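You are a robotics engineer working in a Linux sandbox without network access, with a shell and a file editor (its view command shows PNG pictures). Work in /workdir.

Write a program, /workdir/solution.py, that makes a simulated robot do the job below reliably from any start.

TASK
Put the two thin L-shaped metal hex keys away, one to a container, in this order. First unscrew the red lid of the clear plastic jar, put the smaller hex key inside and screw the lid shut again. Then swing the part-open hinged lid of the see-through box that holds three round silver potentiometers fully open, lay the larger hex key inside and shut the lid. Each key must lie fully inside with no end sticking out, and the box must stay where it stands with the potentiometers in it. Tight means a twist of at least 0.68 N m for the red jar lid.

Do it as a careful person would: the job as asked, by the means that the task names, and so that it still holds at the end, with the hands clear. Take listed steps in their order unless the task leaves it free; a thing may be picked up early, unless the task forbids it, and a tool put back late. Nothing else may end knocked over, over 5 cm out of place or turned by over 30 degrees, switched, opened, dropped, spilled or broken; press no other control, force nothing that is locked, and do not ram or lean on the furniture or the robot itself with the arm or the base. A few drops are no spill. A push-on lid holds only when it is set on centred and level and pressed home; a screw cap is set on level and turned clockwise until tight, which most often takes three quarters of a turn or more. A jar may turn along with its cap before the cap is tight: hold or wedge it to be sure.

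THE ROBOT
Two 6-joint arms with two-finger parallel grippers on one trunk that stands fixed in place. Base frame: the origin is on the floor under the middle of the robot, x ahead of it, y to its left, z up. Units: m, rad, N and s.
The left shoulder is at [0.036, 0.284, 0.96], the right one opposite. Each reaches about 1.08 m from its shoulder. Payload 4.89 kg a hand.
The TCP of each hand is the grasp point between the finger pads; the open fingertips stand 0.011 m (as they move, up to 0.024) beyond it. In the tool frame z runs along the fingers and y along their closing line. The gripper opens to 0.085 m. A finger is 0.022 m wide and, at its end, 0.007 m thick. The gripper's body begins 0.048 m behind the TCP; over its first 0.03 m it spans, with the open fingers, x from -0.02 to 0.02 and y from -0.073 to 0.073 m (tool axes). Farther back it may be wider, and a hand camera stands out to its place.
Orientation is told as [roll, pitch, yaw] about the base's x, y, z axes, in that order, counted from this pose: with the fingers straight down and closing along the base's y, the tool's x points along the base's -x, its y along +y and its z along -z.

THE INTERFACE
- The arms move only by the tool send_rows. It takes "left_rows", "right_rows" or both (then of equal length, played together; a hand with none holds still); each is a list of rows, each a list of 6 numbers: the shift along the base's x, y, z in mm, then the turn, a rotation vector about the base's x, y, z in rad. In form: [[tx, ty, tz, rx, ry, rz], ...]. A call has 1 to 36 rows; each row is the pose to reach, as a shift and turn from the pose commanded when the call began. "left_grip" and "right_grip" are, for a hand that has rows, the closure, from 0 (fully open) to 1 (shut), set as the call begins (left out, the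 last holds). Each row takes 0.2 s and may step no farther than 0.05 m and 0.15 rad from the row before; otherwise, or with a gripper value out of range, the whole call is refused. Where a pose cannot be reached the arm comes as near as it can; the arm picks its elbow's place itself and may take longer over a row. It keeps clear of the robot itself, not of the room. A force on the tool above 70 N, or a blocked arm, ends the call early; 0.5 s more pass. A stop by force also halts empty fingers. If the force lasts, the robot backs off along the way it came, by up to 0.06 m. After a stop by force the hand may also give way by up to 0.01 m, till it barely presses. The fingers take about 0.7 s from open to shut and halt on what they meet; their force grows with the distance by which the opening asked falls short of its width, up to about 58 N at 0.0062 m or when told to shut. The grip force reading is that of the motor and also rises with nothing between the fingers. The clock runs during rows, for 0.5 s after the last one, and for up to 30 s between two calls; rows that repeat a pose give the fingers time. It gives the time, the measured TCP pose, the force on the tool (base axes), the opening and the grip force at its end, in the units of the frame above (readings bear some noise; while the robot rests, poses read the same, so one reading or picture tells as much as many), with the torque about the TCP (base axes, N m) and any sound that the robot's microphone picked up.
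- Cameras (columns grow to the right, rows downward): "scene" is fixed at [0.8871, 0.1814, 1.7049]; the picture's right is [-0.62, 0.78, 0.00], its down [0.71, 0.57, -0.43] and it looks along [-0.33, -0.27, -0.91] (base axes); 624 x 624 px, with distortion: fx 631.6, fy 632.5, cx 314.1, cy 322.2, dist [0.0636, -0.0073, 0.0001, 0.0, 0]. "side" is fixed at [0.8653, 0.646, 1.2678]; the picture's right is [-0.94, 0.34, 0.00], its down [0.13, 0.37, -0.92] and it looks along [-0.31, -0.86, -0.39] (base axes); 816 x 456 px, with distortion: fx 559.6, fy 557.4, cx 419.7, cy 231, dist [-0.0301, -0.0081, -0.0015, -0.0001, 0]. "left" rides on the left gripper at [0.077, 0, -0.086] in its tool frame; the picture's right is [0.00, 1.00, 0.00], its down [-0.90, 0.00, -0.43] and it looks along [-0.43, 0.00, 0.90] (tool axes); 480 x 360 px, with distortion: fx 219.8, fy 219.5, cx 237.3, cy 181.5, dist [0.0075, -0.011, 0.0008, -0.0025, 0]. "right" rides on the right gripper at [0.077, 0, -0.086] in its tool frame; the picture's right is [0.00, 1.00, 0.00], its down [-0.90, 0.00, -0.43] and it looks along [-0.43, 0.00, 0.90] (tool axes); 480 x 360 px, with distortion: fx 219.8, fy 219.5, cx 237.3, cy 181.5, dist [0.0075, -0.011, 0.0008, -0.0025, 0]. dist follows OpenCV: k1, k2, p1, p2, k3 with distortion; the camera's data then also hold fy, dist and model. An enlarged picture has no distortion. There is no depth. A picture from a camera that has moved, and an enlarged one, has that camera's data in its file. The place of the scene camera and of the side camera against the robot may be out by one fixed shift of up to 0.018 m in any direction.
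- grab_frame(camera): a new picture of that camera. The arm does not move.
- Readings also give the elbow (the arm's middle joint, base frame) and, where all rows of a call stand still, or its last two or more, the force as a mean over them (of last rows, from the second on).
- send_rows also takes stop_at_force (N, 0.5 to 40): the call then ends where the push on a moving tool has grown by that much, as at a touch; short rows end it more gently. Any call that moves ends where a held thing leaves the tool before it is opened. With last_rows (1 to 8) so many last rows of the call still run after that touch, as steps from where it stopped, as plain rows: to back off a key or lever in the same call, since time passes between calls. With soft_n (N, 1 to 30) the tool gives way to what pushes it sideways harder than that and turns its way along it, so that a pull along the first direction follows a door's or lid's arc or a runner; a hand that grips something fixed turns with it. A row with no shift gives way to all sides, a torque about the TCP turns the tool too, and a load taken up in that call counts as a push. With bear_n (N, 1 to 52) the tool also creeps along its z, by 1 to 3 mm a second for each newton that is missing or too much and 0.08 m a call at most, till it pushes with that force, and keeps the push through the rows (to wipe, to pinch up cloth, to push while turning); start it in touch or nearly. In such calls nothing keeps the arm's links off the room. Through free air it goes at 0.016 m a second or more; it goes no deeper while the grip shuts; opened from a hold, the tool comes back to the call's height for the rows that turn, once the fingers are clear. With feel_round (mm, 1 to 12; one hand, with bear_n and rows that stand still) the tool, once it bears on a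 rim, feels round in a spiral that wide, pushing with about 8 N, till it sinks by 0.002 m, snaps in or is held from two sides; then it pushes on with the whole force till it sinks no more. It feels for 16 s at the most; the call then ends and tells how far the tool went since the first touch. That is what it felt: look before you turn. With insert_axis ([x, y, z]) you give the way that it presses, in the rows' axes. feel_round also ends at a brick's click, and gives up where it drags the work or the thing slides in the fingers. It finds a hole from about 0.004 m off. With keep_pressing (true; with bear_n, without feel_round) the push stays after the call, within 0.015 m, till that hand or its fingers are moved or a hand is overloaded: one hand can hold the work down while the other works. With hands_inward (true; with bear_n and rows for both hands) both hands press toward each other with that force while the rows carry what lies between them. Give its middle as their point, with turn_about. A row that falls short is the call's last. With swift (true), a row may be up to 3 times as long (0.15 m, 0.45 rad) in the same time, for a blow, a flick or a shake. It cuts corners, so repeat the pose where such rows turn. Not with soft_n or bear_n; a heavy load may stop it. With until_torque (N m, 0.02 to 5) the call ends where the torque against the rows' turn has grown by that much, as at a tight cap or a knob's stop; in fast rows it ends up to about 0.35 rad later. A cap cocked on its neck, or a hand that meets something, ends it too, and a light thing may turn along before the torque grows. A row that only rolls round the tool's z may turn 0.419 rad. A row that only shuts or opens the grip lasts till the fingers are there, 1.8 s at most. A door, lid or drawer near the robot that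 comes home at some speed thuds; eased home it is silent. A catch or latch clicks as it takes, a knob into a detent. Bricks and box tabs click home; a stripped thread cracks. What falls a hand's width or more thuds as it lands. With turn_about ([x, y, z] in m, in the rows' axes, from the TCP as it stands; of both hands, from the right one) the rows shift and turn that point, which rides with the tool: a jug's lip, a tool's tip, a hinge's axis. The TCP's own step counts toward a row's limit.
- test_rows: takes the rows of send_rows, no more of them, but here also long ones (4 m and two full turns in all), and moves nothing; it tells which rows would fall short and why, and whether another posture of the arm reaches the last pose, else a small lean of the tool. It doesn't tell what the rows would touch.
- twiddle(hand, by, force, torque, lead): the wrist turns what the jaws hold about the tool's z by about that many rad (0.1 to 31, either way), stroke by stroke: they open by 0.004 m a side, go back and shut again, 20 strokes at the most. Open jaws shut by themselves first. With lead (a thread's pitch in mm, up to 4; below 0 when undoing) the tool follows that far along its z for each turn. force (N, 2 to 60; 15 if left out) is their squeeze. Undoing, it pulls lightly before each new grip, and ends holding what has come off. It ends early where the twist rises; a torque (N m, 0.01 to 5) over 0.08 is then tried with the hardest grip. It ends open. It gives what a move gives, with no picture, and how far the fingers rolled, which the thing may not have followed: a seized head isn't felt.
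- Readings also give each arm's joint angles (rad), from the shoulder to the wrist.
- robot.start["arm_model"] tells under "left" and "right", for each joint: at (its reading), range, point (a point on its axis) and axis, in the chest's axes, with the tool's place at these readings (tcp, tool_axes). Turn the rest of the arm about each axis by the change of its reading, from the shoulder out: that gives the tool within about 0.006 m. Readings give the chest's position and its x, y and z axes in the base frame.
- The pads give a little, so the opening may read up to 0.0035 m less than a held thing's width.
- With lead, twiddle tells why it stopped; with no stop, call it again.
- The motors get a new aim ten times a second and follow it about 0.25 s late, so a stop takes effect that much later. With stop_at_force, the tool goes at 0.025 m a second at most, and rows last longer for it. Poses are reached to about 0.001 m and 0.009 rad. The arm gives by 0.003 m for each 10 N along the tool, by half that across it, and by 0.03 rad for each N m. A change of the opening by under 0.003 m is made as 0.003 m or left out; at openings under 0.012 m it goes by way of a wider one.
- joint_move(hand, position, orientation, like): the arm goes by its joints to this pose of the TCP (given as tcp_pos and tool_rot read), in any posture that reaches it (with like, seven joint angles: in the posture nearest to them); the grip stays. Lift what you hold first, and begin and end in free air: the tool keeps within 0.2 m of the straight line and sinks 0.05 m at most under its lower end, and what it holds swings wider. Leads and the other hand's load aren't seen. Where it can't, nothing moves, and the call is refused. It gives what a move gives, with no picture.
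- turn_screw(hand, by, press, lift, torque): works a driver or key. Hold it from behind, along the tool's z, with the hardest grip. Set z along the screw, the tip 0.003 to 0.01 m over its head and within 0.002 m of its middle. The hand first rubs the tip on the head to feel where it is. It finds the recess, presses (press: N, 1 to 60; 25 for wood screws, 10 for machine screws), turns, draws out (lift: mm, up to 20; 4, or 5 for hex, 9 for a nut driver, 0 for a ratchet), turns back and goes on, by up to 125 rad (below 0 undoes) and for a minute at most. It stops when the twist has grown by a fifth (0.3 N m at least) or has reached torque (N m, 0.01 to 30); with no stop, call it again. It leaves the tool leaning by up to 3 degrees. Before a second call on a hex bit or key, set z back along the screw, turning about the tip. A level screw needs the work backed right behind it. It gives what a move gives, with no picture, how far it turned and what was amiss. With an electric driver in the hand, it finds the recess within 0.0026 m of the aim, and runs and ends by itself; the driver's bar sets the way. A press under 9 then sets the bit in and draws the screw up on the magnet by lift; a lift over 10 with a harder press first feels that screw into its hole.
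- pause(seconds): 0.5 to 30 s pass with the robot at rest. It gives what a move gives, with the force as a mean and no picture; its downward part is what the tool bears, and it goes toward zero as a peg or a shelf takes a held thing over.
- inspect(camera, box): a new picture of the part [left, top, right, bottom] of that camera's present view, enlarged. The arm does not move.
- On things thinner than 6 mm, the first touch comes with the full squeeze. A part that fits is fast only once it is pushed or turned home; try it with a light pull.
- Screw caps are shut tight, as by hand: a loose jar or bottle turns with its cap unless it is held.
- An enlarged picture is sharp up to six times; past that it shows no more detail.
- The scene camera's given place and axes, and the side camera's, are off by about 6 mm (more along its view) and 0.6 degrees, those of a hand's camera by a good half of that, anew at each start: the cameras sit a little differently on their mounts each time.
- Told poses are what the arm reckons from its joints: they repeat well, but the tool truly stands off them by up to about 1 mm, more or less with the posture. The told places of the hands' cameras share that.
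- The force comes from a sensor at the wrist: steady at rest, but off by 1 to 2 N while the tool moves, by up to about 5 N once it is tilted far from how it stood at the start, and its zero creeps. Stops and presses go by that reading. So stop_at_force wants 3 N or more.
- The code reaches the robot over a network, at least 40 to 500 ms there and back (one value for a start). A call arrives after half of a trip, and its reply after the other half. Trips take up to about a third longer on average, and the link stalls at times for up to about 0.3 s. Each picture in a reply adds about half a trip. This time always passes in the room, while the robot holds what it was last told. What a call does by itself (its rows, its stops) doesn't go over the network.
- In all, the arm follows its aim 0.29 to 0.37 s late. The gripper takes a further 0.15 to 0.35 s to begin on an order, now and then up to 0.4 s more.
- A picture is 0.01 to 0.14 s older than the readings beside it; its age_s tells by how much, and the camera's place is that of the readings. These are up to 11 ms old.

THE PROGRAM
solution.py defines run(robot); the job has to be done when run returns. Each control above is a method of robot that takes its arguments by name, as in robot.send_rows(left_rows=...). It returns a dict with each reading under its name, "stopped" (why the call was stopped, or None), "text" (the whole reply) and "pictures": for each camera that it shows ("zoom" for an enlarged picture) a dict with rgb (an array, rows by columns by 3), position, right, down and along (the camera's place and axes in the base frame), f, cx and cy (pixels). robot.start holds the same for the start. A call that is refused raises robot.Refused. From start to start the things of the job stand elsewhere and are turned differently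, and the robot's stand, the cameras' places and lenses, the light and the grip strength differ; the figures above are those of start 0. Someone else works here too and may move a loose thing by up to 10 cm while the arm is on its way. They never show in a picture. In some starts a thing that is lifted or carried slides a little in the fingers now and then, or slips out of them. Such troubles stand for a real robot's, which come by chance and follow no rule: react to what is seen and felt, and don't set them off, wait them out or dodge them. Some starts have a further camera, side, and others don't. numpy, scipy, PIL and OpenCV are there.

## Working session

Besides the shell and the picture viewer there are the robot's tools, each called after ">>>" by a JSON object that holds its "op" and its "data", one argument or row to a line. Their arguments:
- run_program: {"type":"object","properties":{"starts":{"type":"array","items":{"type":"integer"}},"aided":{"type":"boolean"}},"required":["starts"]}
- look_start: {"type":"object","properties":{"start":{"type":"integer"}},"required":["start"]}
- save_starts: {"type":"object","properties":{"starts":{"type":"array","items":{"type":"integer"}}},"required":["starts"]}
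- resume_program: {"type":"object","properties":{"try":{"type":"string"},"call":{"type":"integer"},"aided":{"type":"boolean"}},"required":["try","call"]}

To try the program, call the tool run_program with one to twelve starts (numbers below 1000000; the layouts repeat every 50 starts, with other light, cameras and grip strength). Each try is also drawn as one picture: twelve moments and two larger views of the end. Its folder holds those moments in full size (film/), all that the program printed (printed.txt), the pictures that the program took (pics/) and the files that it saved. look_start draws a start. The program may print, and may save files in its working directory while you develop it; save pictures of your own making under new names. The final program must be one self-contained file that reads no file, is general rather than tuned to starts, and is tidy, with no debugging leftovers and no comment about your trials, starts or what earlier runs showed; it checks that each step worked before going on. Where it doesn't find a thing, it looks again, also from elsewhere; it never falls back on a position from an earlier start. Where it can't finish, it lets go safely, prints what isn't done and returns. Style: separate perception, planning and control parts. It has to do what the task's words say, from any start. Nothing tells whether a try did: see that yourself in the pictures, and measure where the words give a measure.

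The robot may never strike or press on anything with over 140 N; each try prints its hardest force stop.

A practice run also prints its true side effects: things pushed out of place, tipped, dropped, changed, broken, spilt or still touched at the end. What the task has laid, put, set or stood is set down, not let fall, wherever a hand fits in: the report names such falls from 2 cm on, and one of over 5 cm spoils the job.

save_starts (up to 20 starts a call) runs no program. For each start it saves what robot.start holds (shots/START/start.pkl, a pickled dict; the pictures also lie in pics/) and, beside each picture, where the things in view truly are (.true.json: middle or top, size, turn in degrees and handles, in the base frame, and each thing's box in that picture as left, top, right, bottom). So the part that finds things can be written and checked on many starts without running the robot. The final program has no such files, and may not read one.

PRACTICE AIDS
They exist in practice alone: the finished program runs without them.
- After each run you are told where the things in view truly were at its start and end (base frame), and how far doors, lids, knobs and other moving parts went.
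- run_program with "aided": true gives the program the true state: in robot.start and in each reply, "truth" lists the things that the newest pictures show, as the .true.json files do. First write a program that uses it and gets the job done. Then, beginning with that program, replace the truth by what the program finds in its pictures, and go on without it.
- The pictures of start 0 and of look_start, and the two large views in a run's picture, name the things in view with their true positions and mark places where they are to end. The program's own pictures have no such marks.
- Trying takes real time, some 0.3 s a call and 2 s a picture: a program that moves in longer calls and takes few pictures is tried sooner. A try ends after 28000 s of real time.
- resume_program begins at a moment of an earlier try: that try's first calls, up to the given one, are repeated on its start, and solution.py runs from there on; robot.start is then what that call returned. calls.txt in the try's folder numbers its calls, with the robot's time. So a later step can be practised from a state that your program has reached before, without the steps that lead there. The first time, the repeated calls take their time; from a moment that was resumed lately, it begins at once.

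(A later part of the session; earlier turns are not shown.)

```bash
cd /workdir && wc -l src/*.py && cat src/60_job.py
```

```text
   17 src/00_header.py
  113 src/10_geometry.py
   96 src/15_shapes.py
   78 src/20_view.py
   81 src/21_survey.py
   77 src/22_ground.py
   66 src/23_keys.py
   41 src/24_jar.py
   95 src/25_box.py
   90 src/26_sights.py
   66 src/30_chain.py
  119 src/31_routes.py
   61 src/32_layout.py
  136 src/33_keyplans.py
   92 src/34_lidplans.py
  120 src/40_control.py
   45 src/41_mover.py
  111 src/42_skills.py
  107 src/50_lookout.py
  264 src/60_job.py
 1875 total
# ======================================================================================
# The job
# ======================================================================================

class Job:
    """The steps of the job. Each has a check that looks at how things stand, and is taken until that check passes."""
    TRIES = 5

    def __init__(self, robot):
        self.rig = Rig(robot)
        self.layout = Layout(survey(self.rig))
        self.mover = Mover(self.rig, self.layout)
        self.look = Lookout(self.rig, self.mover, self.layout)
        self.grasp, self.twist, self.flap_pushes, self.flap_pressed = None, 0.0, 0, False

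    # ---- The jar ----

    def hold_jar(self):
        layout, mover = self.layout, self.mover
        hold = plan_hold(mover.arms, mover.relief('jar'), layout.jar)
        holder = hold.holder
        mover.flip(holder, hold.ready(layout.jar))
        holder.set_opening(FULL_OPENING)
        mover.go(holder, hold.holding(layout.jar).backed(RUN_UP))
        seen = self.look.glance(holder, JAR, layout.jar)
        print('holder sees', seen and (1000 * (seen.centre - layout.jar)).round(1))
        if seen is None or apart(seen.centre, layout.jar) > 0.008:
            raise Trouble('the jar is not where it was')
        aside = heading(hold.way + math.pi / 2)
        layout.jar = layout.jar + aside * dot(seen.centre - layout.jar, aside)
        holder.move(hold.holding(layout.jar).backed(RUN_UP))
        if holder.move(hold.holding(layout.jar), 0.005, stop_at_force=5.0):
            raise Trouble('the hand met something on its way to the jar')
        grip_across(holder, 2 * JAR_RADIUS, 'jar')
        self.look.jar()
        return hold

    def lay_lid_aside(self, arm):
        rest = plan_lid_rest(arm, self.mover.relief(), self.layout.jar)
        self.mover.go(arm, rest.shifted(HOVER * UP))
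        set_down(arm, rest, FULL_OPENING)
        self.layout.lid = rest.p

    def take_lid(self, arm):
        """Lifts the lid, which the fingers have gripped."""
        self.layout.lid, arm.load = None, circle(LID_HEIGHT * UP, LID_RADIUS)
        arm.nudge(0.02 * UP, step=0.005)
        check_hold(arm, 2 * LID_RADIUS, 'jar lid')

    def jar_is_open(self):
        self.look.jar()
        if not self.layout.jar_covered:
            self.look.loose_lid()
        return not self.layout.jar_covered

    def open_jar(self):
        hold = self.hold_jar()
        turner, grip = hold.turner, hold.turning(self.layout.lid, 0.0)
        turner.set_opening(FULL_OPENING)
        self.mover.go(turner, grip.shifted(0.035 * UP))
        come_down(turner, grip)
        unscrew(turner)
        self.take_lid(turner)
        self.lay_lid_aside(turner)
        self.mover.unflip(hold.holder)

    def jar_is_shut(self):
        self.look.jar()
        return self.layout.jar_covered and self.twist > TIGHTEN_TO

    def shut_jar(self):
        layout, mover = self.layout, self.mover
        hold = self.hold_jar()
        turner, seat = hold.turner, hold.turning(layout.jar + (SHUT_JAR_HEIGHT + 0.003) * UP, 1.0)
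        if not layout.jar_covered:
            self.look.loose_lid()
        turner.set_opening(FULL_OPENING)
        cost, grip = plan_lid_grip(turner, mover.relief('lid', 'jar'), layout.lid, bearing(-seat.R[:, 0]))
        if np.isinf(cost):
            raise Trouble('the hand finds no room at the jar lid')
        mover.go(turner, grip.shifted(0.035 * UP))
        seen = self.look.glance(turner, LOOSE_LID, layout.lid)
        print('lid from above', seen and (1000 * (seen.centre - layout.lid)).round(1))
        come_down(turner, grip)
        grip_across(turner, 2 * LID_RADIUS, 'jar lid')
        self.take_lid(turner)
        mover.go(turner, seat.shifted(0.024 * UP))
        self.rig.close_up(turner.side, turner.pose.p, 0.06)
        seat_lid(turner, seat.p[2])
        turner.load, layout.lid = turner.load[:0], seat.p
        screw_on(turner, seat)
        self.twist = tighten(turner)
        turner.set_opening(FULL_OPENING)
        turner.nudge(0.04 * UP, step=0.01)
        mover.unflip(hold.holder)

    # ---- The keys ----

    def takers(self, place):
        """The arms that reach down from straight above a place, the nearest first."""
        arms = sorted(self.mover.arms, key=lambda arm: apart(arm.chain.base, place))
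        return [arm for arm in arms if arm.chain.solve(Pose(place + 0.13 * UP, hand_axes(0.0)))[0][2] > 0.45] or arms[:1]

    def lay_key_aside(self, taker):
        grasp = self.grasp
        lay = plan_handover(grasp, taker, self.mover.relief())
        self.mover.go(grasp.arm, lay.shifted(HOVER * UP))
        set_down(grasp.arm, lay, 0.02)
        self.layout.keys[grasp.held.size], self.grasp = grasp.held._replace(pose=lay.times(grasp.held.pose)), None

    def take_key(self, size, takers):
        """Picks the key up; where no taker gets a tidy hold of it as it lies, it is first laid on a free spot."""
        layout, mover = self.layout, self.mover
        for _ in range(4):
            self.look.key(size)
            key = layout.keys[size]
            grasps = plan_grasps(mover.arms, mover.relief(size), key)
            if not grasps:
                raise Trouble(f'no hand gets at the {size.name}')
            tidy = [grasp for grasp in grasps if grasp.tidy and grasp.arm in takers and grasp.cost < grasps[0].cost + 1.5]
            grasp = (tidy or grasps)[0]
            arm = grasp.arm
            arm.set_opening(grasp.opening)
            mover.go(arm, raised(arm, grasp.pose, grasp.pose.p[2] + 2 * HOVER))
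            seen = self.look.glance(arm, KeySight(size), key.middle)
            print('hover look', seen and (1000 * length(seen.line() - key.line()).max()).round(1))
            if seen is None or length(seen.line() - key.line()).max() > 0.005:
                continue
            grasp = grasp._replace(pose=grasp.pose.shifted(seen.middle - key.middle))
            arm.move(grasp.pose.shifted(HOVER * UP))
            pinch(grasp)
            self.grasp = grasp
            del layout.keys[size]
            if tidy:
                return grasp
            self.lay_key_aside(takers[0])
        raise Trouble(f'no tidy hold of the {size.name}')

    def small_key_is_stowed(self):
        self.look.jar()
        return SMALL_KEY not in self.layout.keys and KeySight(SMALL_KEY).in_jar(self.look.view, self.layout.jar)

    def stow_small_key(self):
        layout, mover = self.layout, self.mover
        grasp = self.take_key(SMALL_KEY, self.takers(layout.jar))
        arm = grasp.arm
        poses = plan_into_jar(arm, mover.relief(), grasp.held, layout.jar)
        mover.go(arm, poses[0])
        seen = self.look.glance(arm, JAR, layout.jar)
        print('jar from above', seen and (1000 * (seen.centre - layout.jar)).round(1))
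        if seen is None or apart(seen.centre, layout.jar) > 0.004:
            raise Trouble('the jar is not where it was')
        self.rig.close_up(arm.side, arm.pose.apply([0, 0, 0.022]), 0.045)
        let_in(arm, poses, SMALL_KEY)
        self.grasp = None

    def large_key_is_stowed(self):
        self.look.box()
        return LARGE_KEY not in self.layout.keys

    def stow_large_key(self):
        layout, mover = self.layout, self.mover
        grasp = self.take_key(LARGE_KEY, self.takers(layout.box.pose.p))
        arm = grasp.arm
        poses = plan_into_box(arm, mover.relief(), grasp.held, layout.box)
        mover.go(arm, poses[0])
        seen = self.look.glance(arm, BOX, layout.box.pose.p)
        print('box from above', seen and (1000 * (seen.pose.p - layout.box.pose.p)).round(1))
        self.rig.close_up(arm.side, arm.pose.apply([0, 0, 0.022]), 0.045)
        let_in(arm, poses, LARGE_KEY)
        self.grasp = None

    # ---- The box ----

    def push_flap(self, arm, poses):
        arm.set_opening(0.0)
        self.mover.go(arm, poses[0])
        if arm.follow(poses[1:]):
            raise Trouble('the hand met something at the lid of the box')

    def box_is_open(self):
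        self.look.box()
        print('flap', round(math.degrees(self.layout.box.angle), 1))
        return self.flap_pushes > 0 and self.layout.box.angle > FLAP_OPEN - radians(6)

    def open_box(self):
        layout, mover = self.layout, self.mover
        self.push_flap(*plan_flap_opening(mover.arms, mover.relief('flap'), layout.box, radians(1.5) * self.flap_pushes))
        self.flap_pushes += 1
        layout.box = layout.box._replace(angle=FLAP_OPEN)

    def box_is_shut(self):
        self.look.box()
        print('flap', round(math.degrees(self.layout.box.angle), 1))
        return self.flap_pressed and self.layout.box.angle < radians(6)

    def shut_box(self):
        layout, mover = self.layout, self.mover
        arm, poses = plan_flap_closing(mover.arms, mover.relief('flap'), layout.box)
        self.push_flap(arm, poses)
        arm.touch_down(0.02, 5.0)
        print('pressed at', arm.pose.apply([PAD_HALF_WIDTH, 0, fingertip(0)])[2] - layout.ground.height)
        self.flap_pressed = True
        arm.nudge(0.04 * UP, step=0.01)
        layout.box = layout.box._replace(angle=0.0)

    # ---- Taking the steps ----

    def free_hand(self, arm):
        """Lays down what the hand carries, or notes where it was lost; else lets go and draws back."""
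        layout, grasp = self.layout, self.grasp
        if len(arm.load) and grasp and arm.opening > grasp.held.size.thick / 2:
            self.lay_key_aside(arm)
        elif len(arm.load) and not grasp and arm.opening > LID_RADIUS:
            self.lay_lid_aside(arm)
        elif len(arm.load):
            if grasp:
                fallen = arm.pose.times(grasp.held.pose)
                layout.keys[grasp.held.size] = grasp.held._replace(pose=Pose(lift(fallen.p, layout.ground.height), fallen.R))
            else:
                layout.lid = lift(arm.pose.p, layout.ground.height + LID_HEIGHT)
            arm.load, self.grasp = arm.load[:0], None
        elif arm.pose.p[2] < layout.ground.height + 0.11:
            if arm.opening > 0.001:
                arm.set_opening(min(arm.opening + 0.012, FULL_OPENING))
            arm.move(arm.pose.backed(0.04), 0.01)

    def recover(self):
        for arm in self.mover.free_arms:
            self.free_hand(arm)
        for arm in self.mover.arms:
            if arm.flipped:
                self.mover.unflip(arm)

    def achieve(self, name, is_done, act):
        for tries_left in range(self.TRIES, -1, -1):
            try:
                if is_done():
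                    print(f'Done: {name}.')
                    return True
                if tries_left:
                    act()
            except Trouble as trouble:
                print(f'Trouble with "{name}": {trouble}.')
                self.recover()
        return False

    def run(self):
        self.look.everything()
        steps = [('open the jar', self.jar_is_open, self.open_jar),
                 ('put the small key into the jar', self.small_key_is_stowed, self.stow_small_key),
                 ('screw the jar shut', self.jar_is_shut, self.shut_jar),
                 ('open the box', self.box_is_open, self.open_box),
                 ('lay the large key into the box', self.large_key_is_stowed, self.stow_large_key),
                 ('shut the box', self.box_is_shut, self.shut_box)]
        while steps and self.achieve(*steps[0]):
            steps.pop(0)
        self.mover.park()
        if steps:
            print('Not done:', ', '.join(name for name, _, _ in steps))


def run(robot):
    Job(robot).run()
```

```bash
cd /workdir && cat src/00_header.py src/40_control.py src/41_mover.py src/42_skills.py
```

```text
"""Puts the small hex key into the screw jar and the large one into the hinged parts box.

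Perception turns pictures into places, planning turns places into poses of the hands, control moves
the robot, and the job at the end strings the steps together and checks each of them.
All measures are in m, rad and N, and in the base frame unless told otherwise.
"""
import functools
import itertools
import math
from math import radians
from typing import NamedTuple

import cv2
import numpy as np
from scipy import ndimage, optimize, spatial, stats
from scipy.spatial.transform import Rotation

# ======================================================================================
# Control
# ======================================================================================

class Arm:
    """One arm with its gripper."""
    ROWS_A_CALL = 24

    def __init__(self, rig, side):
        self.rig, self.side = rig, side
        self.chain = Chain(rig.readings['arm_model'][side], np.array(rig.readings['chest position']))
        self.flipped = False
        self.load = np.zeros((0, 3))

    def _reading(self, name):
        return np.array(self.rig.readings[f'{self.side}_{name}'], float)

    @property
    def pose(self):
        return Pose(self._reading('tcp_pos'),
                    Rotation.from_euler('xyz', self._reading('tool_rot')).as_matrix() @ TOOL_DOWN)

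    @property
    def opening(self):
        return float(np.clip(self._reading('width'), 0, FULL_OPENING))

    @property
    def force(self):
        return self._reading('force')

    @property
    def torque(self):
        return self._reading('ft_torque')

    def _send(self, rows, **options):
        return self.rig.call('send_rows', **{f'{self.side}_rows': np.array(rows, float).tolist()}, **options)['stopped']

    def follow(self, poses, **options):
        """Runs through the poses and comes to rest; tells why it was stopped, or None."""
        origin, poses = self.pose, list(poses) + [poses[-1]]
        for first in range(0, len(poses), self.ROWS_A_CALL):
            batch = poses[first:first + self.ROWS_A_CALL]
            stopped = self._send([[*1000 * (pose.p - origin.p), *turn_vector(pose.R @ origin.R.T)] for pose in batch],
                                 **options)
            if stopped:
                return stopped
            origin = batch[-1]
        return None

    def move(self, goal, step=0.02, **options):
        return self.follow(between(self.pose, goal, step), **options)

    def nudge(self, shift=(0, 0, 0), spin=0.0, step=0.002, spin_step=0.12, **options):
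        """Shifts, and turns about the vertical, from the pose last commanded; for moves in contact."""
        count = max(1, math.ceil(max(length(shift) / step, abs(spin) / spin_step)))
        shares = np.minimum(np.arange(1, count + 2) / count, 1)
        return self._send(np.outer(shares, [*1000 * np.array(shift), 0, 0, spin]), **options)

    def touch_down(self, depth, force=4.0):
        """Sinks slowly, by that depth at the most; tells whether it met something."""
        return self.nudge(-depth * UP, stop_at_force=force) is not None

    def feel_round(self, width):
        """Bears down lightly and circles, up to that far, until what the hand holds sinks in."""
        self._send(np.zeros((3, 6)), bear_n=8.0, feel_round=1000 * width)

    def rest(self):
        """Stands still for a moment, which gives the force as a mean."""
        self._send(np.zeros((3, 6)))

    def set_opening(self, opening):
        self._send(np.zeros((1, 6)), **{f'{self.side}_grip': 1 - opening / FULL_OPENING})
        return self.opening

    def change_posture(self, pose, flipped):
        """Goes by the joints to a pose in free air, with the wrist flipped or not."""
        like = self.chain.readings(self.chain.solve(pose, flipped)[0])
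        self.rig.call('joint_move', hand=self.side, position=pose.p.tolist(), like=like.tolist(),
                      orientation=Rotation.from_matrix(pose.R @ TOOL_DOWN).as_euler('xyz').tolist())
        self.flipped = flipped


class Rig:
    """The robot: its two arms, its cameras and its latest readings."""

    def __init__(self, robot):
        self.robot, self.readings = robot, dict(robot.start)
        self.arms = {side: Arm(self, side) for side in ('left', 'right')}
        self.corrections = {camera: Pose(np.zeros(3), np.eye(3)) for camera in robot.start['pictures']}
        self.first_views = {camera: self._view(camera, picture) for camera, picture in robot.start['pictures'].items()}
        self._mounts = {side: arm.pose.inverse().times(self.first_views[side].told) for side, arm in self.arms.items()}

    def call(self, name, **arguments):
        try:
            reply = getattr(self.robot, name)(**arguments)
        except self.robot.Refused as refusal:
            raise Trouble(f'{name} was refused: {refusal}') from refusal
        self.readings.update(reply)
        return reply

    def _view(self, camera, picture):
        if camera not in self.arms:
            return View(camera, picture, self.corrections[camera])
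        arm = self.arms[camera]
        return View(camera, {**picture, 'position': arm.pose.apply(CAMERA_IN_TOOL)}, self.corrections[camera],
                    [arm.pose.apply(part) for part in hand_silhouette(arm.opening)])

    def picture(self, camera):
        return self._view(camera, self.call('grab_frame', camera=camera)['pictures'][camera])

    def close_up(self, camera, target, reach):
        """An enlarged picture of what lies within reach of the target."""
        lens = self.first_views[camera]
        told = self.arms[camera].pose.times(self._mounts[camera]) if camera in self.arms else lens.told
        local = told.times(self.corrections[camera]).local(target)
        half = np.clip(reach * lens.focal[0] / local[2], lens.size.min() / 12, lens.size.min() / 2 - 1)
        middle = np.clip(lens.pixels(local), half, lens.size - half)
        box = [int(edge) for edge in (*middle - half, *middle + half)]
        return self._view(camera, self.call('inspect', camera=camera, box=box)['pictures']['zoom'])

class Mover:
    """Takes the hands about on free ways, one at a time: the other is parked, unless it holds the jar."""

    def __init__(self, rig, layout):
        self.arms, self.layout = list(rig.arms.values()), layout

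    def relief(self, *without, arm=None):
        return self.layout.relief(without, [other for other in self.arms if other.flipped and other is not arm])

    @property
    def free_arms(self):
        return [arm for arm in self.arms if not arm.flipped]

    def parked(self, arm):
        return length(arm.pose.p - park_pose(arm).p) < 0.01

    def _travel(self, arm, goal, *without):
        if length(arm.pose.p - goal.p) < 0.002 and length(turn_vector(arm.pose.R @ goal.R.T)) < 0.015:
            return
        stopped = arm.follow(plan_route(arm, self.relief(*without, arm=arm), goal))
        if stopped or length(arm.pose.p - goal.p) > 0.005:
            raise Trouble(f'the {arm.side} hand did not get to {goal.p.round(3)}: {stopped}')

    def park(self, but=None):
        for arm in self.free_arms:
            if arm is not but and not self.parked(arm):
                self._travel(arm, park_pose(arm))

    def go(self, arm, goal, *without):
        self.park(but=arm)
        self._travel(arm, goal, *without)

    def flip(self, arm, ready):
        """Turns the arm's wrist over, to reach in from the side."""
        self.park()
        arm.change_posture(ready, True)

    def unflip(self, arm):
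        """Lets go of the jar, draws back and parks."""
        self.park()
        if apart(arm.pose.p, self.layout.jar) < RUN_UP - 0.005:
            arm.set_opening(FULL_OPENING)
            arm.move(arm.pose.backed(RUN_UP), 0.012)
        arm.move(Pose(lift(arm.pose.backed(0.11).p, self.layout.ground.height + 0.25), arm.pose.R), 0.035)
        arm.change_posture(park_pose(arm), False)
# ======================================================================================
# Control: work in contact
# ======================================================================================

TIGHTEN_TO = 1.0


def grip_across(arm, width, name):
    if abs(arm.set_opening(0.0) - width) > 0.005:
        arm.set_opening(FULL_OPENING)
        raise Trouble(f'the {arm.side} hand did not get hold of the {name}')


def check_hold(arm, width, name):
    if abs(arm.opening - width) > min(0.005, 0.6 * width):
        raise Trouble(f'the {name} is not in the {arm.side} hand')


def come_down(arm, pose):
    """Takes the open fingers straight down about a thing."""
    if arm.move(pose, 0.006, stop_at_force=5.0):
        raise Trouble(f'the {arm.side} hand met something on its way down')


def unscrew(arm):
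    """Turns the lid stroke by stroke until a light pull takes it off; the hand begins open, about the lid."""
    rise = THREAD_PITCH * STROKE / math.tau * UP
    for stroke_count in range(1, 10):
        grip_across(arm, 2 * LID_RADIUS, 'jar lid')
        if arm.nudge(rise, STROKE):
            raise Trouble('the jar lid does not turn')
        if stroke_count >= 4:
            level = arm.pose
            if not arm.nudge(0.014 * UP, stop_at_force=6.0):
                return
            arm.move(level, 0.002)
        arm.set_opening(FULL_OPENING)
        arm.nudge(spin=-STROKE, spin_step=0.3)
    raise Trouble('the jar lid does not come off')


def seat_lid(arm, seated):
    """Sets the lid on the neck from just above the rim; where it catches on the rim, it feels round for the way in."""
    arm.touch_down(arm.pose.p[2] - seated + 0.006)
    if arm.pose.p[2] > seated + 0.006:
        arm.feel_round(0.005)
    if abs(arm.pose.p[2] - seated) > 0.006:
        raise Trouble('the lid does not sit on the jar')


def screw_on(arm, start):
    """Turns the seated lid down, stroke by stroke from the start pose, until it binds."""
    sink = -THREAD_PITCH * STROKE / math.tau * UP
    for count in range(9):
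        arm.set_opening(FULL_OPENING)
        arm.follow(between(arm.pose, start.shifted(min(count, 3) * sink), 0.003, 0.14))
        grip_across(arm, 2 * LID_RADIUS, 'jar lid')
        if arm.nudge(sink, -STROKE, spin_step=0.1, until_torque=0.5):
            print('bound in stroke', count)
            return
    raise Trouble('the jar lid does not get tight')


def tighten(arm):
    """Goes on in small turns until the wrist, at rest, reads a twist well above the one asked; tells that twist."""
    arm.set_opening(FULL_OPENING)
    arm.rest()
    zero, twist = arm.torque[2], 0.0
    grip_across(arm, 2 * LID_RADIUS, 'jar lid')
    for _ in range(15):
        arm.nudge(spin=-0.035)
        twist = arm.torque[2] - zero
        if twist > TIGHTEN_TO:
            return twist
    raise Trouble(f'the jar lid takes a twist of only {twist:.2f} N m')


def set_down(arm, pose, opening):
    """Lowers what the hand holds until the bench bears it, lets go and lifts the hand."""
    arm.move(pose.shifted(0.007 * UP), 0.008)
    arm.touch_down(0.014)
    arm.set_opening(opening)
    arm.load = arm.load[:0]
    arm.nudge(0.04 * UP, step=0.01)


def pinch(grasp):
    """Sets the fingertips on the bench, either side of the key, shuts them and lifts."""
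    arm, size = grasp.arm, grasp.held.size
    arm.move(grasp.pose.shifted(0.007 * UP), 0.008)
    arm.touch_down(0.014)
    arm.nudge(0.0005 * UP)
    arm.set_opening(0.0)
    arm.nudge(HOVER * UP, step=0.006)
    check_hold(arm, size.thick, size.name)
    arm.load = grasp.held.line()


def let_in(arm, poses, size):
    """Takes the key down along the poses, lets it go at the last, or at a touch just before, and comes back."""
    for pose in poses[1:]:
        if arm.move(pose, 0.004, stop_at_force=4.0):
            arm.nudge(0.003 * UP)
            break
    arrived = arm.pose.p[2] < poses[-1].p[2] + 0.007
    if arrived:
        arm.set_opening(release_opening(size))
        arm.load = arm.load[:0]
    arm.move(poses[0].shifted(0.01 * UP), 0.01)
    if not arrived:
        raise Trouble(f'the {size.name} did not go in')
```

```bash
cd /workdir && cat src/10_geometry.py src/15_shapes.py src/20_view.py src/21_survey.py src/22_ground.py
```

```text
# ======================================================================================
# Geometry
# ======================================================================================

UP = np.array([0.0, 0.0, 1.0])
TOOL_DOWN = np.diag([-1.0, 1.0, -1.0])


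class Trouble(Exception):
    """A step did not work out; the caller may look again and retry."""


class Pose(NamedTuple):
    """A place p and axes R (as columns). Both may have leading dimensions, to hold many poses."""
    p: np.ndarray
    R: np.ndarray

    def apply(self, points):
        points = np.asarray(points, float)
        if self.p.ndim == 1:
            return points @ self.R.T + self.p
        return points @ self.R.swapaxes(-1, -2) + self.p[..., None, :]

    def local(self, points):
        return (np.asarray(points) - self.p) @ self.R

    def times(self, other):
        return Pose(self.p + (self.R @ other.p[..., None])[..., 0], self.R @ other.R)

    def inverse(self):
        return Pose(-self.R.T @ self.p, self.R.T)

    def shifted(self, by):
        return Pose(self.p + by, self.R)

    def backed(self, distance):
        return Pose(self.p - distance * self.R[..., 2], self.R)

    def pick(self, index):
        return Pose(self.p[index], self.R[index])


def stack(poses):
    return Pose(np.array([pose.p for pose in poses]), np.array([pose.R for pose in poses]))


def turn(vector):
    return cv2.Rodrigues(np.asarray(vector, float))[0]


def turn_vector(R):
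    return Rotation.from_matrix(R).as_rotvec()


def about_z(angle):
    return turn([0, 0, angle])


def heading(angle):
    return np.stack([np.cos(angle), np.sin(angle), np.zeros_like(angle, float)], -1)


def bearing(vector):
    return np.arctan2(vector[..., 1], vector[..., 0])


def wrap(angle):
    return (angle + math.pi) % math.tau - math.pi


def dot(a, b):
    return (a * b).sum(-1)


def length(vector):
    return np.linalg.norm(vector, axis=-1)


def lift(xy, z):
    """Points of the plane, put at height z."""
    xy = np.asarray(xy, float)[..., :2]
    return np.concatenate([xy, np.broadcast_to(z, xy.shape[:-1])[..., None]], -1)


def apart(a, b):
    """Horizontal distance."""
    return length(np.asarray(a)[..., :2] - np.asarray(b)[..., :2])


def circle(centre, radius, count=48):
    return centre + radius * heading(np.arange(count) * math.tau / count)


def along_line(corners, step):
    """Points at most a step apart along a chain of straight pieces."""
    corners = np.asarray(corners, float)
    pieces = [np.linspace(a, b, math.ceil(length(b - a) / step), endpoint=False)
              for a, b in zip(corners[:-1], corners[1:])]
    return np.vstack(pieces + [corners[-1:]])


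def between(a, b, step, angle_step=0.1):
    """The poses of the straight way from a (left out) to b."""
    shift, rotation = b.p - a.p, turn_vector(b.R @ a.R.T)
    count = max(1, math.ceil(max(length(shift) / step, length(rotation) / angle_step)))
    return [Pose(a.p + shift * t, turn(rotation * t) @ a.R) for t in np.arange(1, count + 1) / count]


def hand_axes(yaw, lean=0.0, toward=None):
    """Tool axes: fingers down and turned by yaw, then leant so that they point toward a heading."""
    toward = yaw if toward is None else toward
    return turn(-lean * heading(toward + math.pi / 2)) @ about_z(yaw) @ TOOL_DOWN

# ======================================================================================
# Shapes of the gripper and of the things of the job
# ======================================================================================

FULL_OPENING = 0.085
PAD_HALF_WIDTH, PAD_THICKNESS = 0.011, 0.0068
CAMERA_IN_TOOL = np.array([0.077, 0.0, -0.086])


def fingertip(opening):
    """How far the fingertips stand beyond the TCP."""
    return math.sqrt(0.0575 ** 2 - (opening / 2 - 0.0057) ** 2) - 0.033


def finger_points(opening, side):
    """The skin of one finger with its links, in the tool frame."""
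    y, z = opening / 2, fingertip(opening)
    outline = along_line([(y, z - 0.037), (y, z), (y + PAD_THICKNESS, z), (y + PAD_THICKNESS, z - 0.007),
                          (y + 0.013, z - 0.007), (y + 0.013, z - 0.035), (y + 0.031, z - 0.045),
                          (y + 0.031, z - 0.052), (0.074, -0.06), (0.074, -0.095), (0.037, -0.1)], 0.008)
    half_width = np.interp(z - outline[:, 1], [0.033, 0.043, 0.08], [PAD_HALF_WIDTH, 0.014, 0.02])
    return np.vstack([np.column_stack([share * half_width, side * outline[:, 0], outline[:, 1]])
                      for share in (-1, -0.33, 0.33, 1)])


def hand_points(opening):
    """The skin of the whole hand with its camera, in the tool frame."""
    camera = along_line([(0.037, -0.122), (0.073, -0.117), (0.097, -0.103), (0.088, -0.082), (0.064, -0.096)], 0.012)
    socket = along_line([(-0.03, -0.082), (-0.053, -0.082), (-0.053, -0.119)], 0.012)
    sides = [np.insert(np.vstack([camera, socket]), 1, y, axis=1) for y in (-0.015, 0.0, 0.015)]
    housing = [circle(z * UP, radius, 14) for z, radius in ((-0.048, 0.02), (-0.1, 0.039), (-0.125, 0.039))]
    return np.vstack([finger_points(opening, -1), finger_points(opening, 1), *sides, *housing])


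def hand_silhouette(opening):
    """Convex pieces of the hand that hide part of its own camera's picture, in the tool frame."""
    fingers = [finger_points(opening, side) for side in (-1, 1)]
    tips = [points[points[:, 2] > fingertip(opening) - 0.04] for points in fingers]
    roots = np.vstack([points[points[:, 2] < fingertip(opening) - 0.03] for points in fingers])
    return [np.vstack([part + 0.003 * shift for shift in circle(0 * UP, 1, 4)]) for part in (*tips, roots)]


JAR_RADIUS, JAR_HEIGHT, JAR_FLOOR, NECK_RADIUS = 0.040, 0.086, 0.004, 0.031
RING_RADIUS, RING_HEIGHT = 0.036, 0.069
LID_RADIUS, LID_HEIGHT, SHUT_JAR_HEIGHT = 0.0365, 0.018, 0.089

# The box's frame stands on the bench under its middle; x points to the hinge, y runs along the hinge.
BOX_HALF = np.array([0.031, 0.0525])
BOX_HEIGHT, BOX_WALL = 0.036, 0.002
HINGE = np.array([0.031, 0.0, 0.037])
FLAP_LENGTH, FLAP_TAB, TAB_HALF, FLAP_OPEN = 0.062, 0.006, 0.012, radians(120)
POT_PITCH, POT_OFFSET, POT_RADIUS, POT_HEIGHT = 0.0313, 0.003, 0.012, 0.016
SHAFT_RADIUS, SHAFT_HEIGHT = 0.004, 0.032


class KeySize(NamedTuple):
    name: str
    long: float
    short: float
    thick: float


SMALL_KEY = KeySize('small hex key', 0.0385, 0.0205, 0.003)
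LARGE_KEY = KeySize('large hex key', 0.058, 0.0265, 0.004)
KEY_BEND = radians(85)


class Key(NamedTuple):
    """A hex key. Its frame sits in the bend, x along the long arm; the short arm is on that side (+1 or -1) of y."""
    size: KeySize
    side: int
    pose: Pose

    def skeleton(self, step=0.004):
        """The middle line in the key's own frame, from the long arm's end to the short arm's."""
        return along_line([(self.size.long, 0, 0), (0, 0, 0), self.size.short * heading(self.side * KEY_BEND)], step)

    def line(self):
        return self.pose.apply(self.skeleton())

    @property
    def middle(self):
        return self.line().mean(0)


class Box(NamedTuple):
    """The parts box, the angle of its hinged lid (the flap) and the feet of the potentiometers in its frame."""
    pose: Pose
    angle: float
    pots: np.ndarray


def flap_point(angle, radius):
    """The point of the flap's middle line at that distance from the hinge, in the box's frame."""
    return HINGE + radius * np.array([-math.cos(angle), 0.0, math.sin(angle)])

# ======================================================================================
# Perception: cameras
# ======================================================================================

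class View:
    """A picture and its camera. The correction is the camera's true pose in its told frame."""

    def __init__(self, camera, picture, correction, hand=()):
        self.camera, self.rgb = camera, picture['rgb']
        self.told = Pose(np.array(picture['position'], float),
                         np.column_stack([picture['right'], picture['down'], picture['along']]))
        self.correction = correction
        self.focal = np.array([picture['f'], picture.get('fy') or picture['f']])
        self.centre = np.array([picture['cx'], picture['cy']])
        self.distortion = picture.get('dist')
        self.size = np.array(self.rgb.shape[1::-1])
        self.open = np.ones(self.rgb.shape[:2], np.uint8)
        for part in hand:
            outline = cv2.convexHull(self.pixels(self.pose.local(part)).astype(np.int32))
            cv2.fillConvexPoly(self.open, outline, 0)

    @property
    def pose(self):
        return self.told.times(self.correction)

    def pixels(self, local):
        """Where points of the camera's own frame show in the picture."""
        flat = np.clip(local[..., :2] / np.maximum(local[..., 2:], 1e-3), -1.6, 1.6)
        if self.distortion is not None:
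            k1, k2, p1, p2, k3 = self.distortion
            x, y, rr = flat[..., :1], flat[..., 1:], dot(flat, flat)[..., None]
            flat = flat * (1 + rr * (k1 + rr * (k2 + rr * k3)) + 2 * (p1 * y + p2 * x)) + rr * np.array([p2, p1])
        return flat * self.focal + self.centre

    def project(self, points):
        return self.pixels(self.pose.local(points))

    def rays(self, pixels):
        """Directions through pixels, in the base frame."""
        flat = (np.asarray(pixels, float) - self.centre) / self.focal
        for _ in range(4):
            flat = flat + (pixels - self.pixels(lift(flat, 1.0))) / self.focal
        return lift(flat, 1.0) @ self.pose.R.T

    def locate(self, pixels, height):
        """Where the rays through pixels meet a level plane."""
        rays, origin = self.rays(pixels), self.pose.p
        return origin + rays * ((height - origin[2]) / rays[..., 2:])

    def sample(self, points, image=None):
        """The picture's colours at a table of points, and which of these points it shows."""
        where = self.project(points).astype(np.float32)
        values = cv2.remap(np.float32(self.rgb if image is None else image), where, None, cv2.INTER_LINEAR,
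                           borderMode=cv2.BORDER_REPLICATE)
        return values, cv2.remap(self.open, where, None, cv2.INTER_NEAREST) > 0


class Sheet:
    """A level grid of square cells: rows run along x, columns along y."""

    def __init__(self, low, high, cell):
        self.low, self.cell = np.asarray(low, float)[:2], cell
        self.shape = tuple(np.round((np.asarray(high)[:2] - self.low) / cell).astype(int) + 1)

    @classmethod
    def around(cls, centre, reach, cell):
        return cls(centre[:2] - reach, centre[:2] + reach, cell)

    def points(self, height):
        return lift(self.place(np.stack(np.indices(self.shape), -1)), height)

    def place(self, index):
        return self.low + np.asarray(index) * self.cell

    def index(self, points):
        index = np.rint((np.asarray(points)[..., :2] - self.low) / self.cell).astype(int)
        return tuple(np.clip(index[..., axis], 0, self.shape[axis] - 1) for axis in (0, 1))

# ======================================================================================
# Perception: the bench, and where the cameras truly sit
# ======================================================================================

WORK_AREA = (0.45, -0.6), (1.25, 0.55)


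def grain(view, sheet, height):
    """The fine pattern of a level plane as the view shows it, and where it shows it."""
    colours, shown = view.sample(sheet.points(height))
    grey = np.log(colours.mean(-1) + 10)
    shown = cv2.erode(np.uint8(shown), np.ones((7, 7))) > 0
    return np.tanh(40 * (cv2.GaussianBlur(grey, (0, 0), 0.8) - cv2.GaussianBlur(grey, (0, 0), 2.5))) * shown, shown


def guess_bench_height(first, second):
    """The height of the level plane on which two views agree best."""
    sheet = Sheet(*WORK_AREA, 0.004)
    heights = np.arange(0.6, min(first.pose.p[2], second.pose.p[2]) - 0.15, 0.005)
    agreement = [np.mean(np.sign(grain(first, sheet, z)[0] * grain(second, sheet, z)[0])) for z in heights]
    return heights[np.argmax(agreement)]


def peak(scores):
    """The highest place of a table of scores, finer than its cells; None if it lies on the border."""
    row, column = np.unravel_index(scores.argmax(), scores.shape)
    if not (0 < row < scores.shape[0] - 1 and 0 < column < scores.shape[1] - 1):
        return None
    lines = np.array([scores[row - 1:row + 2, column], scores[row, column - 1:column + 2]])
    return [row, column] + (lines[:, 0] - lines[:, 2]) / (2 * (lines @ [1, -2, 1]) - 1e-9)


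def matching_pixels(view, reference, height, search):
    """Pixels of two views that show the same patches of the bench."""
    sheet, half = Sheet(*WORK_AREA, 0.0015), 16
    (pattern, shown), (known, _) = grain(view, sheet, height), grain(reference, sheet, height)
    wide, pairs = half + round(search / sheet.cell), []
    for row, column in itertools.product(*(range(wide, size - wide, 20) for size in sheet.shape)):
        patch = np.s_[row - half:row + half + 1, column - half:column + half + 1]
        if shown[patch].all():
            scores = cv2.matchTemplate(known[row - wide:row + wide + 1, column - wide:column + wide + 1],
                                       pattern[patch], cv2.TM_CCOEFF_NORMED)
            best = peak(scores)
            if best is not None and scores.max() > 0.55 and (scores > scores.max() - 0.15).sum() < 20:
                pairs.append([(row, column), (row, column) + best - (wide - half)])
    points = lift(sheet.place(np.reshape(pairs, (-1, 2, 2))), height)
    return view.project(points[:, 0]), reference.project(points[:, 1])


def calibrate(views, reference, height):
    """Corrects the cameras so that all views agree on the bench; gives the corrections and its height.

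    The unknowns are each camera's shift and turn on its mount, and a small drift of each arm's reckoning.
    """
    cameras = sorted({view.camera for view in views}) + [reference.camera]
    spread = np.repeat([[0.003, 0.006, 0.0007]] * (len(cameras) - 1) + [[0.02, 0.015, 0.0]], 3, axis=1)

    def adopt(values):
        errors = dict(zip(cameras, values[1:].reshape(spread.shape) * spread))
        corrections = {camera: Pose(error[:3], turn(error[3:6])) for camera, error in errors.items()}
        for view in (*views, reference):
            view.correction = corrections[view.camera]
        return corrections, height + 0.01 * values[0], [errors[view.camera][6:] for view in views]

    def gaps(values, matches):
        _, bench, drifts = adopt(values)
        return 1000 * np.vstack([(view.locate(own, bench - drift[2]) + drift - reference.locate(known, bench))[:, :2]
                                 for view, drift, (own, known) in zip(views, drifts, matches)])

    values = np.zeros(1 + spread.size)
    for search, tolerance in ((0.05, 2.0), (0.009, 0.7)):
        bench = adopt(values)[1]
        matches = [matching_pixels(view, reference, bench, search) for view in views]
        if sum(len(own) for own, _ in matches) < 40:
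            raise Trouble('the cameras show too little of the bench in common')
        for _ in range(6):
            weights = 0.5 / np.hypot(1, length(gaps(values, matches)) / tolerance)[:, None]
            values = optimize.least_squares(lambda trial: np.r_[(weights * gaps(trial, matches)).ravel(), trial[1:]],
                                            values, method='lm').x
    return adopt(values)[:2]

def disc(radius):
    reach = math.ceil(radius)
    return np.uint8(np.hypot(*np.ogrid[-reach:reach + 1, -reach:reach + 1]) <= radius + 0.3)


class Stereo:
    """The surface that two views taken side by side along y show, by its parallax against the bench."""

    def __init__(self, pair, height):
        first, second = sorted(pair, key=lambda view: view.pose.p[1])
        self.eye, self.height = first.pose.p, height
        self.sheet = Sheet(np.array(WORK_AREA[0]) - (0, 0.35), np.array(WORK_AREA[1]) + 0.3, 0.002)
        self.plane, pictures, masks = self.sheet.points(height), [], []
        for view in (first, second):
            colours, shown = view.sample(self.plane, cv2.GaussianBlur(np.float32(view.rgb), (0, 0), 0.6))
            shown = cv2.morphologyEx(np.uint8(shown), cv2.MORPH_OPEN, disc(20))
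            pictures.append(np.uint8(15.9 * np.sqrt(colours)) * shown[..., None])
            masks.append(cv2.erode(shown, disc(4)) > 0)
        matcher = cv2.StereoSGBM_create(minDisparity=-6, numDisparities=48, blockSize=5, P1=600, P2=2400,
                                        disp12MaxDiff=1, uniquenessRatio=10, speckleWindowSize=60, speckleRange=1,
                                        mode=cv2.STEREO_SGBM_MODE_HH)
        parallax = cv2.medianBlur(matcher.compute(*pictures), 5) / 16 * self.sheet.cell
        partner = self.sheet.index(self.plane - parallax[..., None] * (0, 1, 0))
        self.valid = (parallax > -6 * self.sheet.cell) & masks[0] & masks[1][partner]
        share = parallax / (second.pose.p[1] - self.eye[1] + parallax)
        self.points = self.plane + (self.eye - self.plane) * share[..., None]

    def sees_through(self, points):
        """Which points hang in what this pair shows to be free air."""
        surface = cv2.dilate(np.where(self.valid, self.points[..., 2], np.inf), disc(3))
        behind = self.eye + (points - self.eye) * (self.height - self.eye[2]) / (points[:, 2:] - self.eye[2])
        return surface[self.sheet.index(behind)] < points[:, 2] - 0.025


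class Ground:
    """The bench: its height, where it is bare, and how high the things that are no part of the job stand on it."""

    def __init__(self, pairs, height):
        self.height, self.sheet = height, Sheet(*WORK_AREA, 0.004)
        stereos = [Stereo(pair, height) for pair in pairs]
        points = np.vstack([stereo.points[stereo.valid] for stereo in stereos])
        backdrop = np.vstack([stereo.plane[stereo.valid] for stereo in stereos])
        inside = ((points[:, :2] > WORK_AREA[0]) & (points[:, :2] < WORK_AREA[1])).all(1)
        level = self._density(points[inside & (abs(points[:, 2] - height) < 0.006)])
        patches = ndimage.label(cv2.morphologyEx(np.uint8(level > 1.5), cv2.MORPH_OPEN, disc(4)))[0]
        self.bare = patches == 1 + np.bincount(patches[patches > 0] - 1, minlength=1).argmax()
        if self.bare.sum() * self.sheet.cell ** 2 < 0.05:
            raise Trouble('no bench to be seen')
        front = self.sheet.place(np.column_stack([self.bare.argmax(0), range(self.sheet.shape[1])]))[self.bare.any(0)]
        self._front_edge = stats.siegelslopes(*front.T)
        points = points[inside & (points[:, 2] > height + 0.012) & (self.inset(backdrop) > 0.01)]
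        points = points[~np.any([stereo.sees_through(points) for stereo in stereos], 0)]
        self.tops = np.zeros(self.sheet.shape, np.float32)
        np.maximum.at(self.tops, self.sheet.index(points), points[:, 2])
        self.tops = cv2.morphologyEx(self.tops * (self._density(points) > 1), cv2.MORPH_CLOSE, disc(2))
        self._drop_specks()

    def _density(self, points):
        counts = np.zeros(self.sheet.shape)
        np.add.at(counts, self.sheet.index(points), 1)
        return ndimage.uniform_filter(counts, 3)

    def inset(self, points):
        """How far points lie behind the bench's front edge."""
        return points[..., 0] - np.polyval(self._front_edge, points[..., 1])

    def strike(self, centre, radius):
        """Takes a thing of the job off the map, as it has a model of its own."""
        self.tops[apart(self.sheet.points(0), centre) < radius] = 0
        self._drop_specks()

    def _drop_specks(self):
        patches = ndimage.label(self.tops > 0)[0]
        self.tops[np.bincount(patches.ravel())[patches] < 25] = 0

    def clutter(self, margin):
        return cv2.dilate(self.tops, disc(margin / self.sheet.cell))
```

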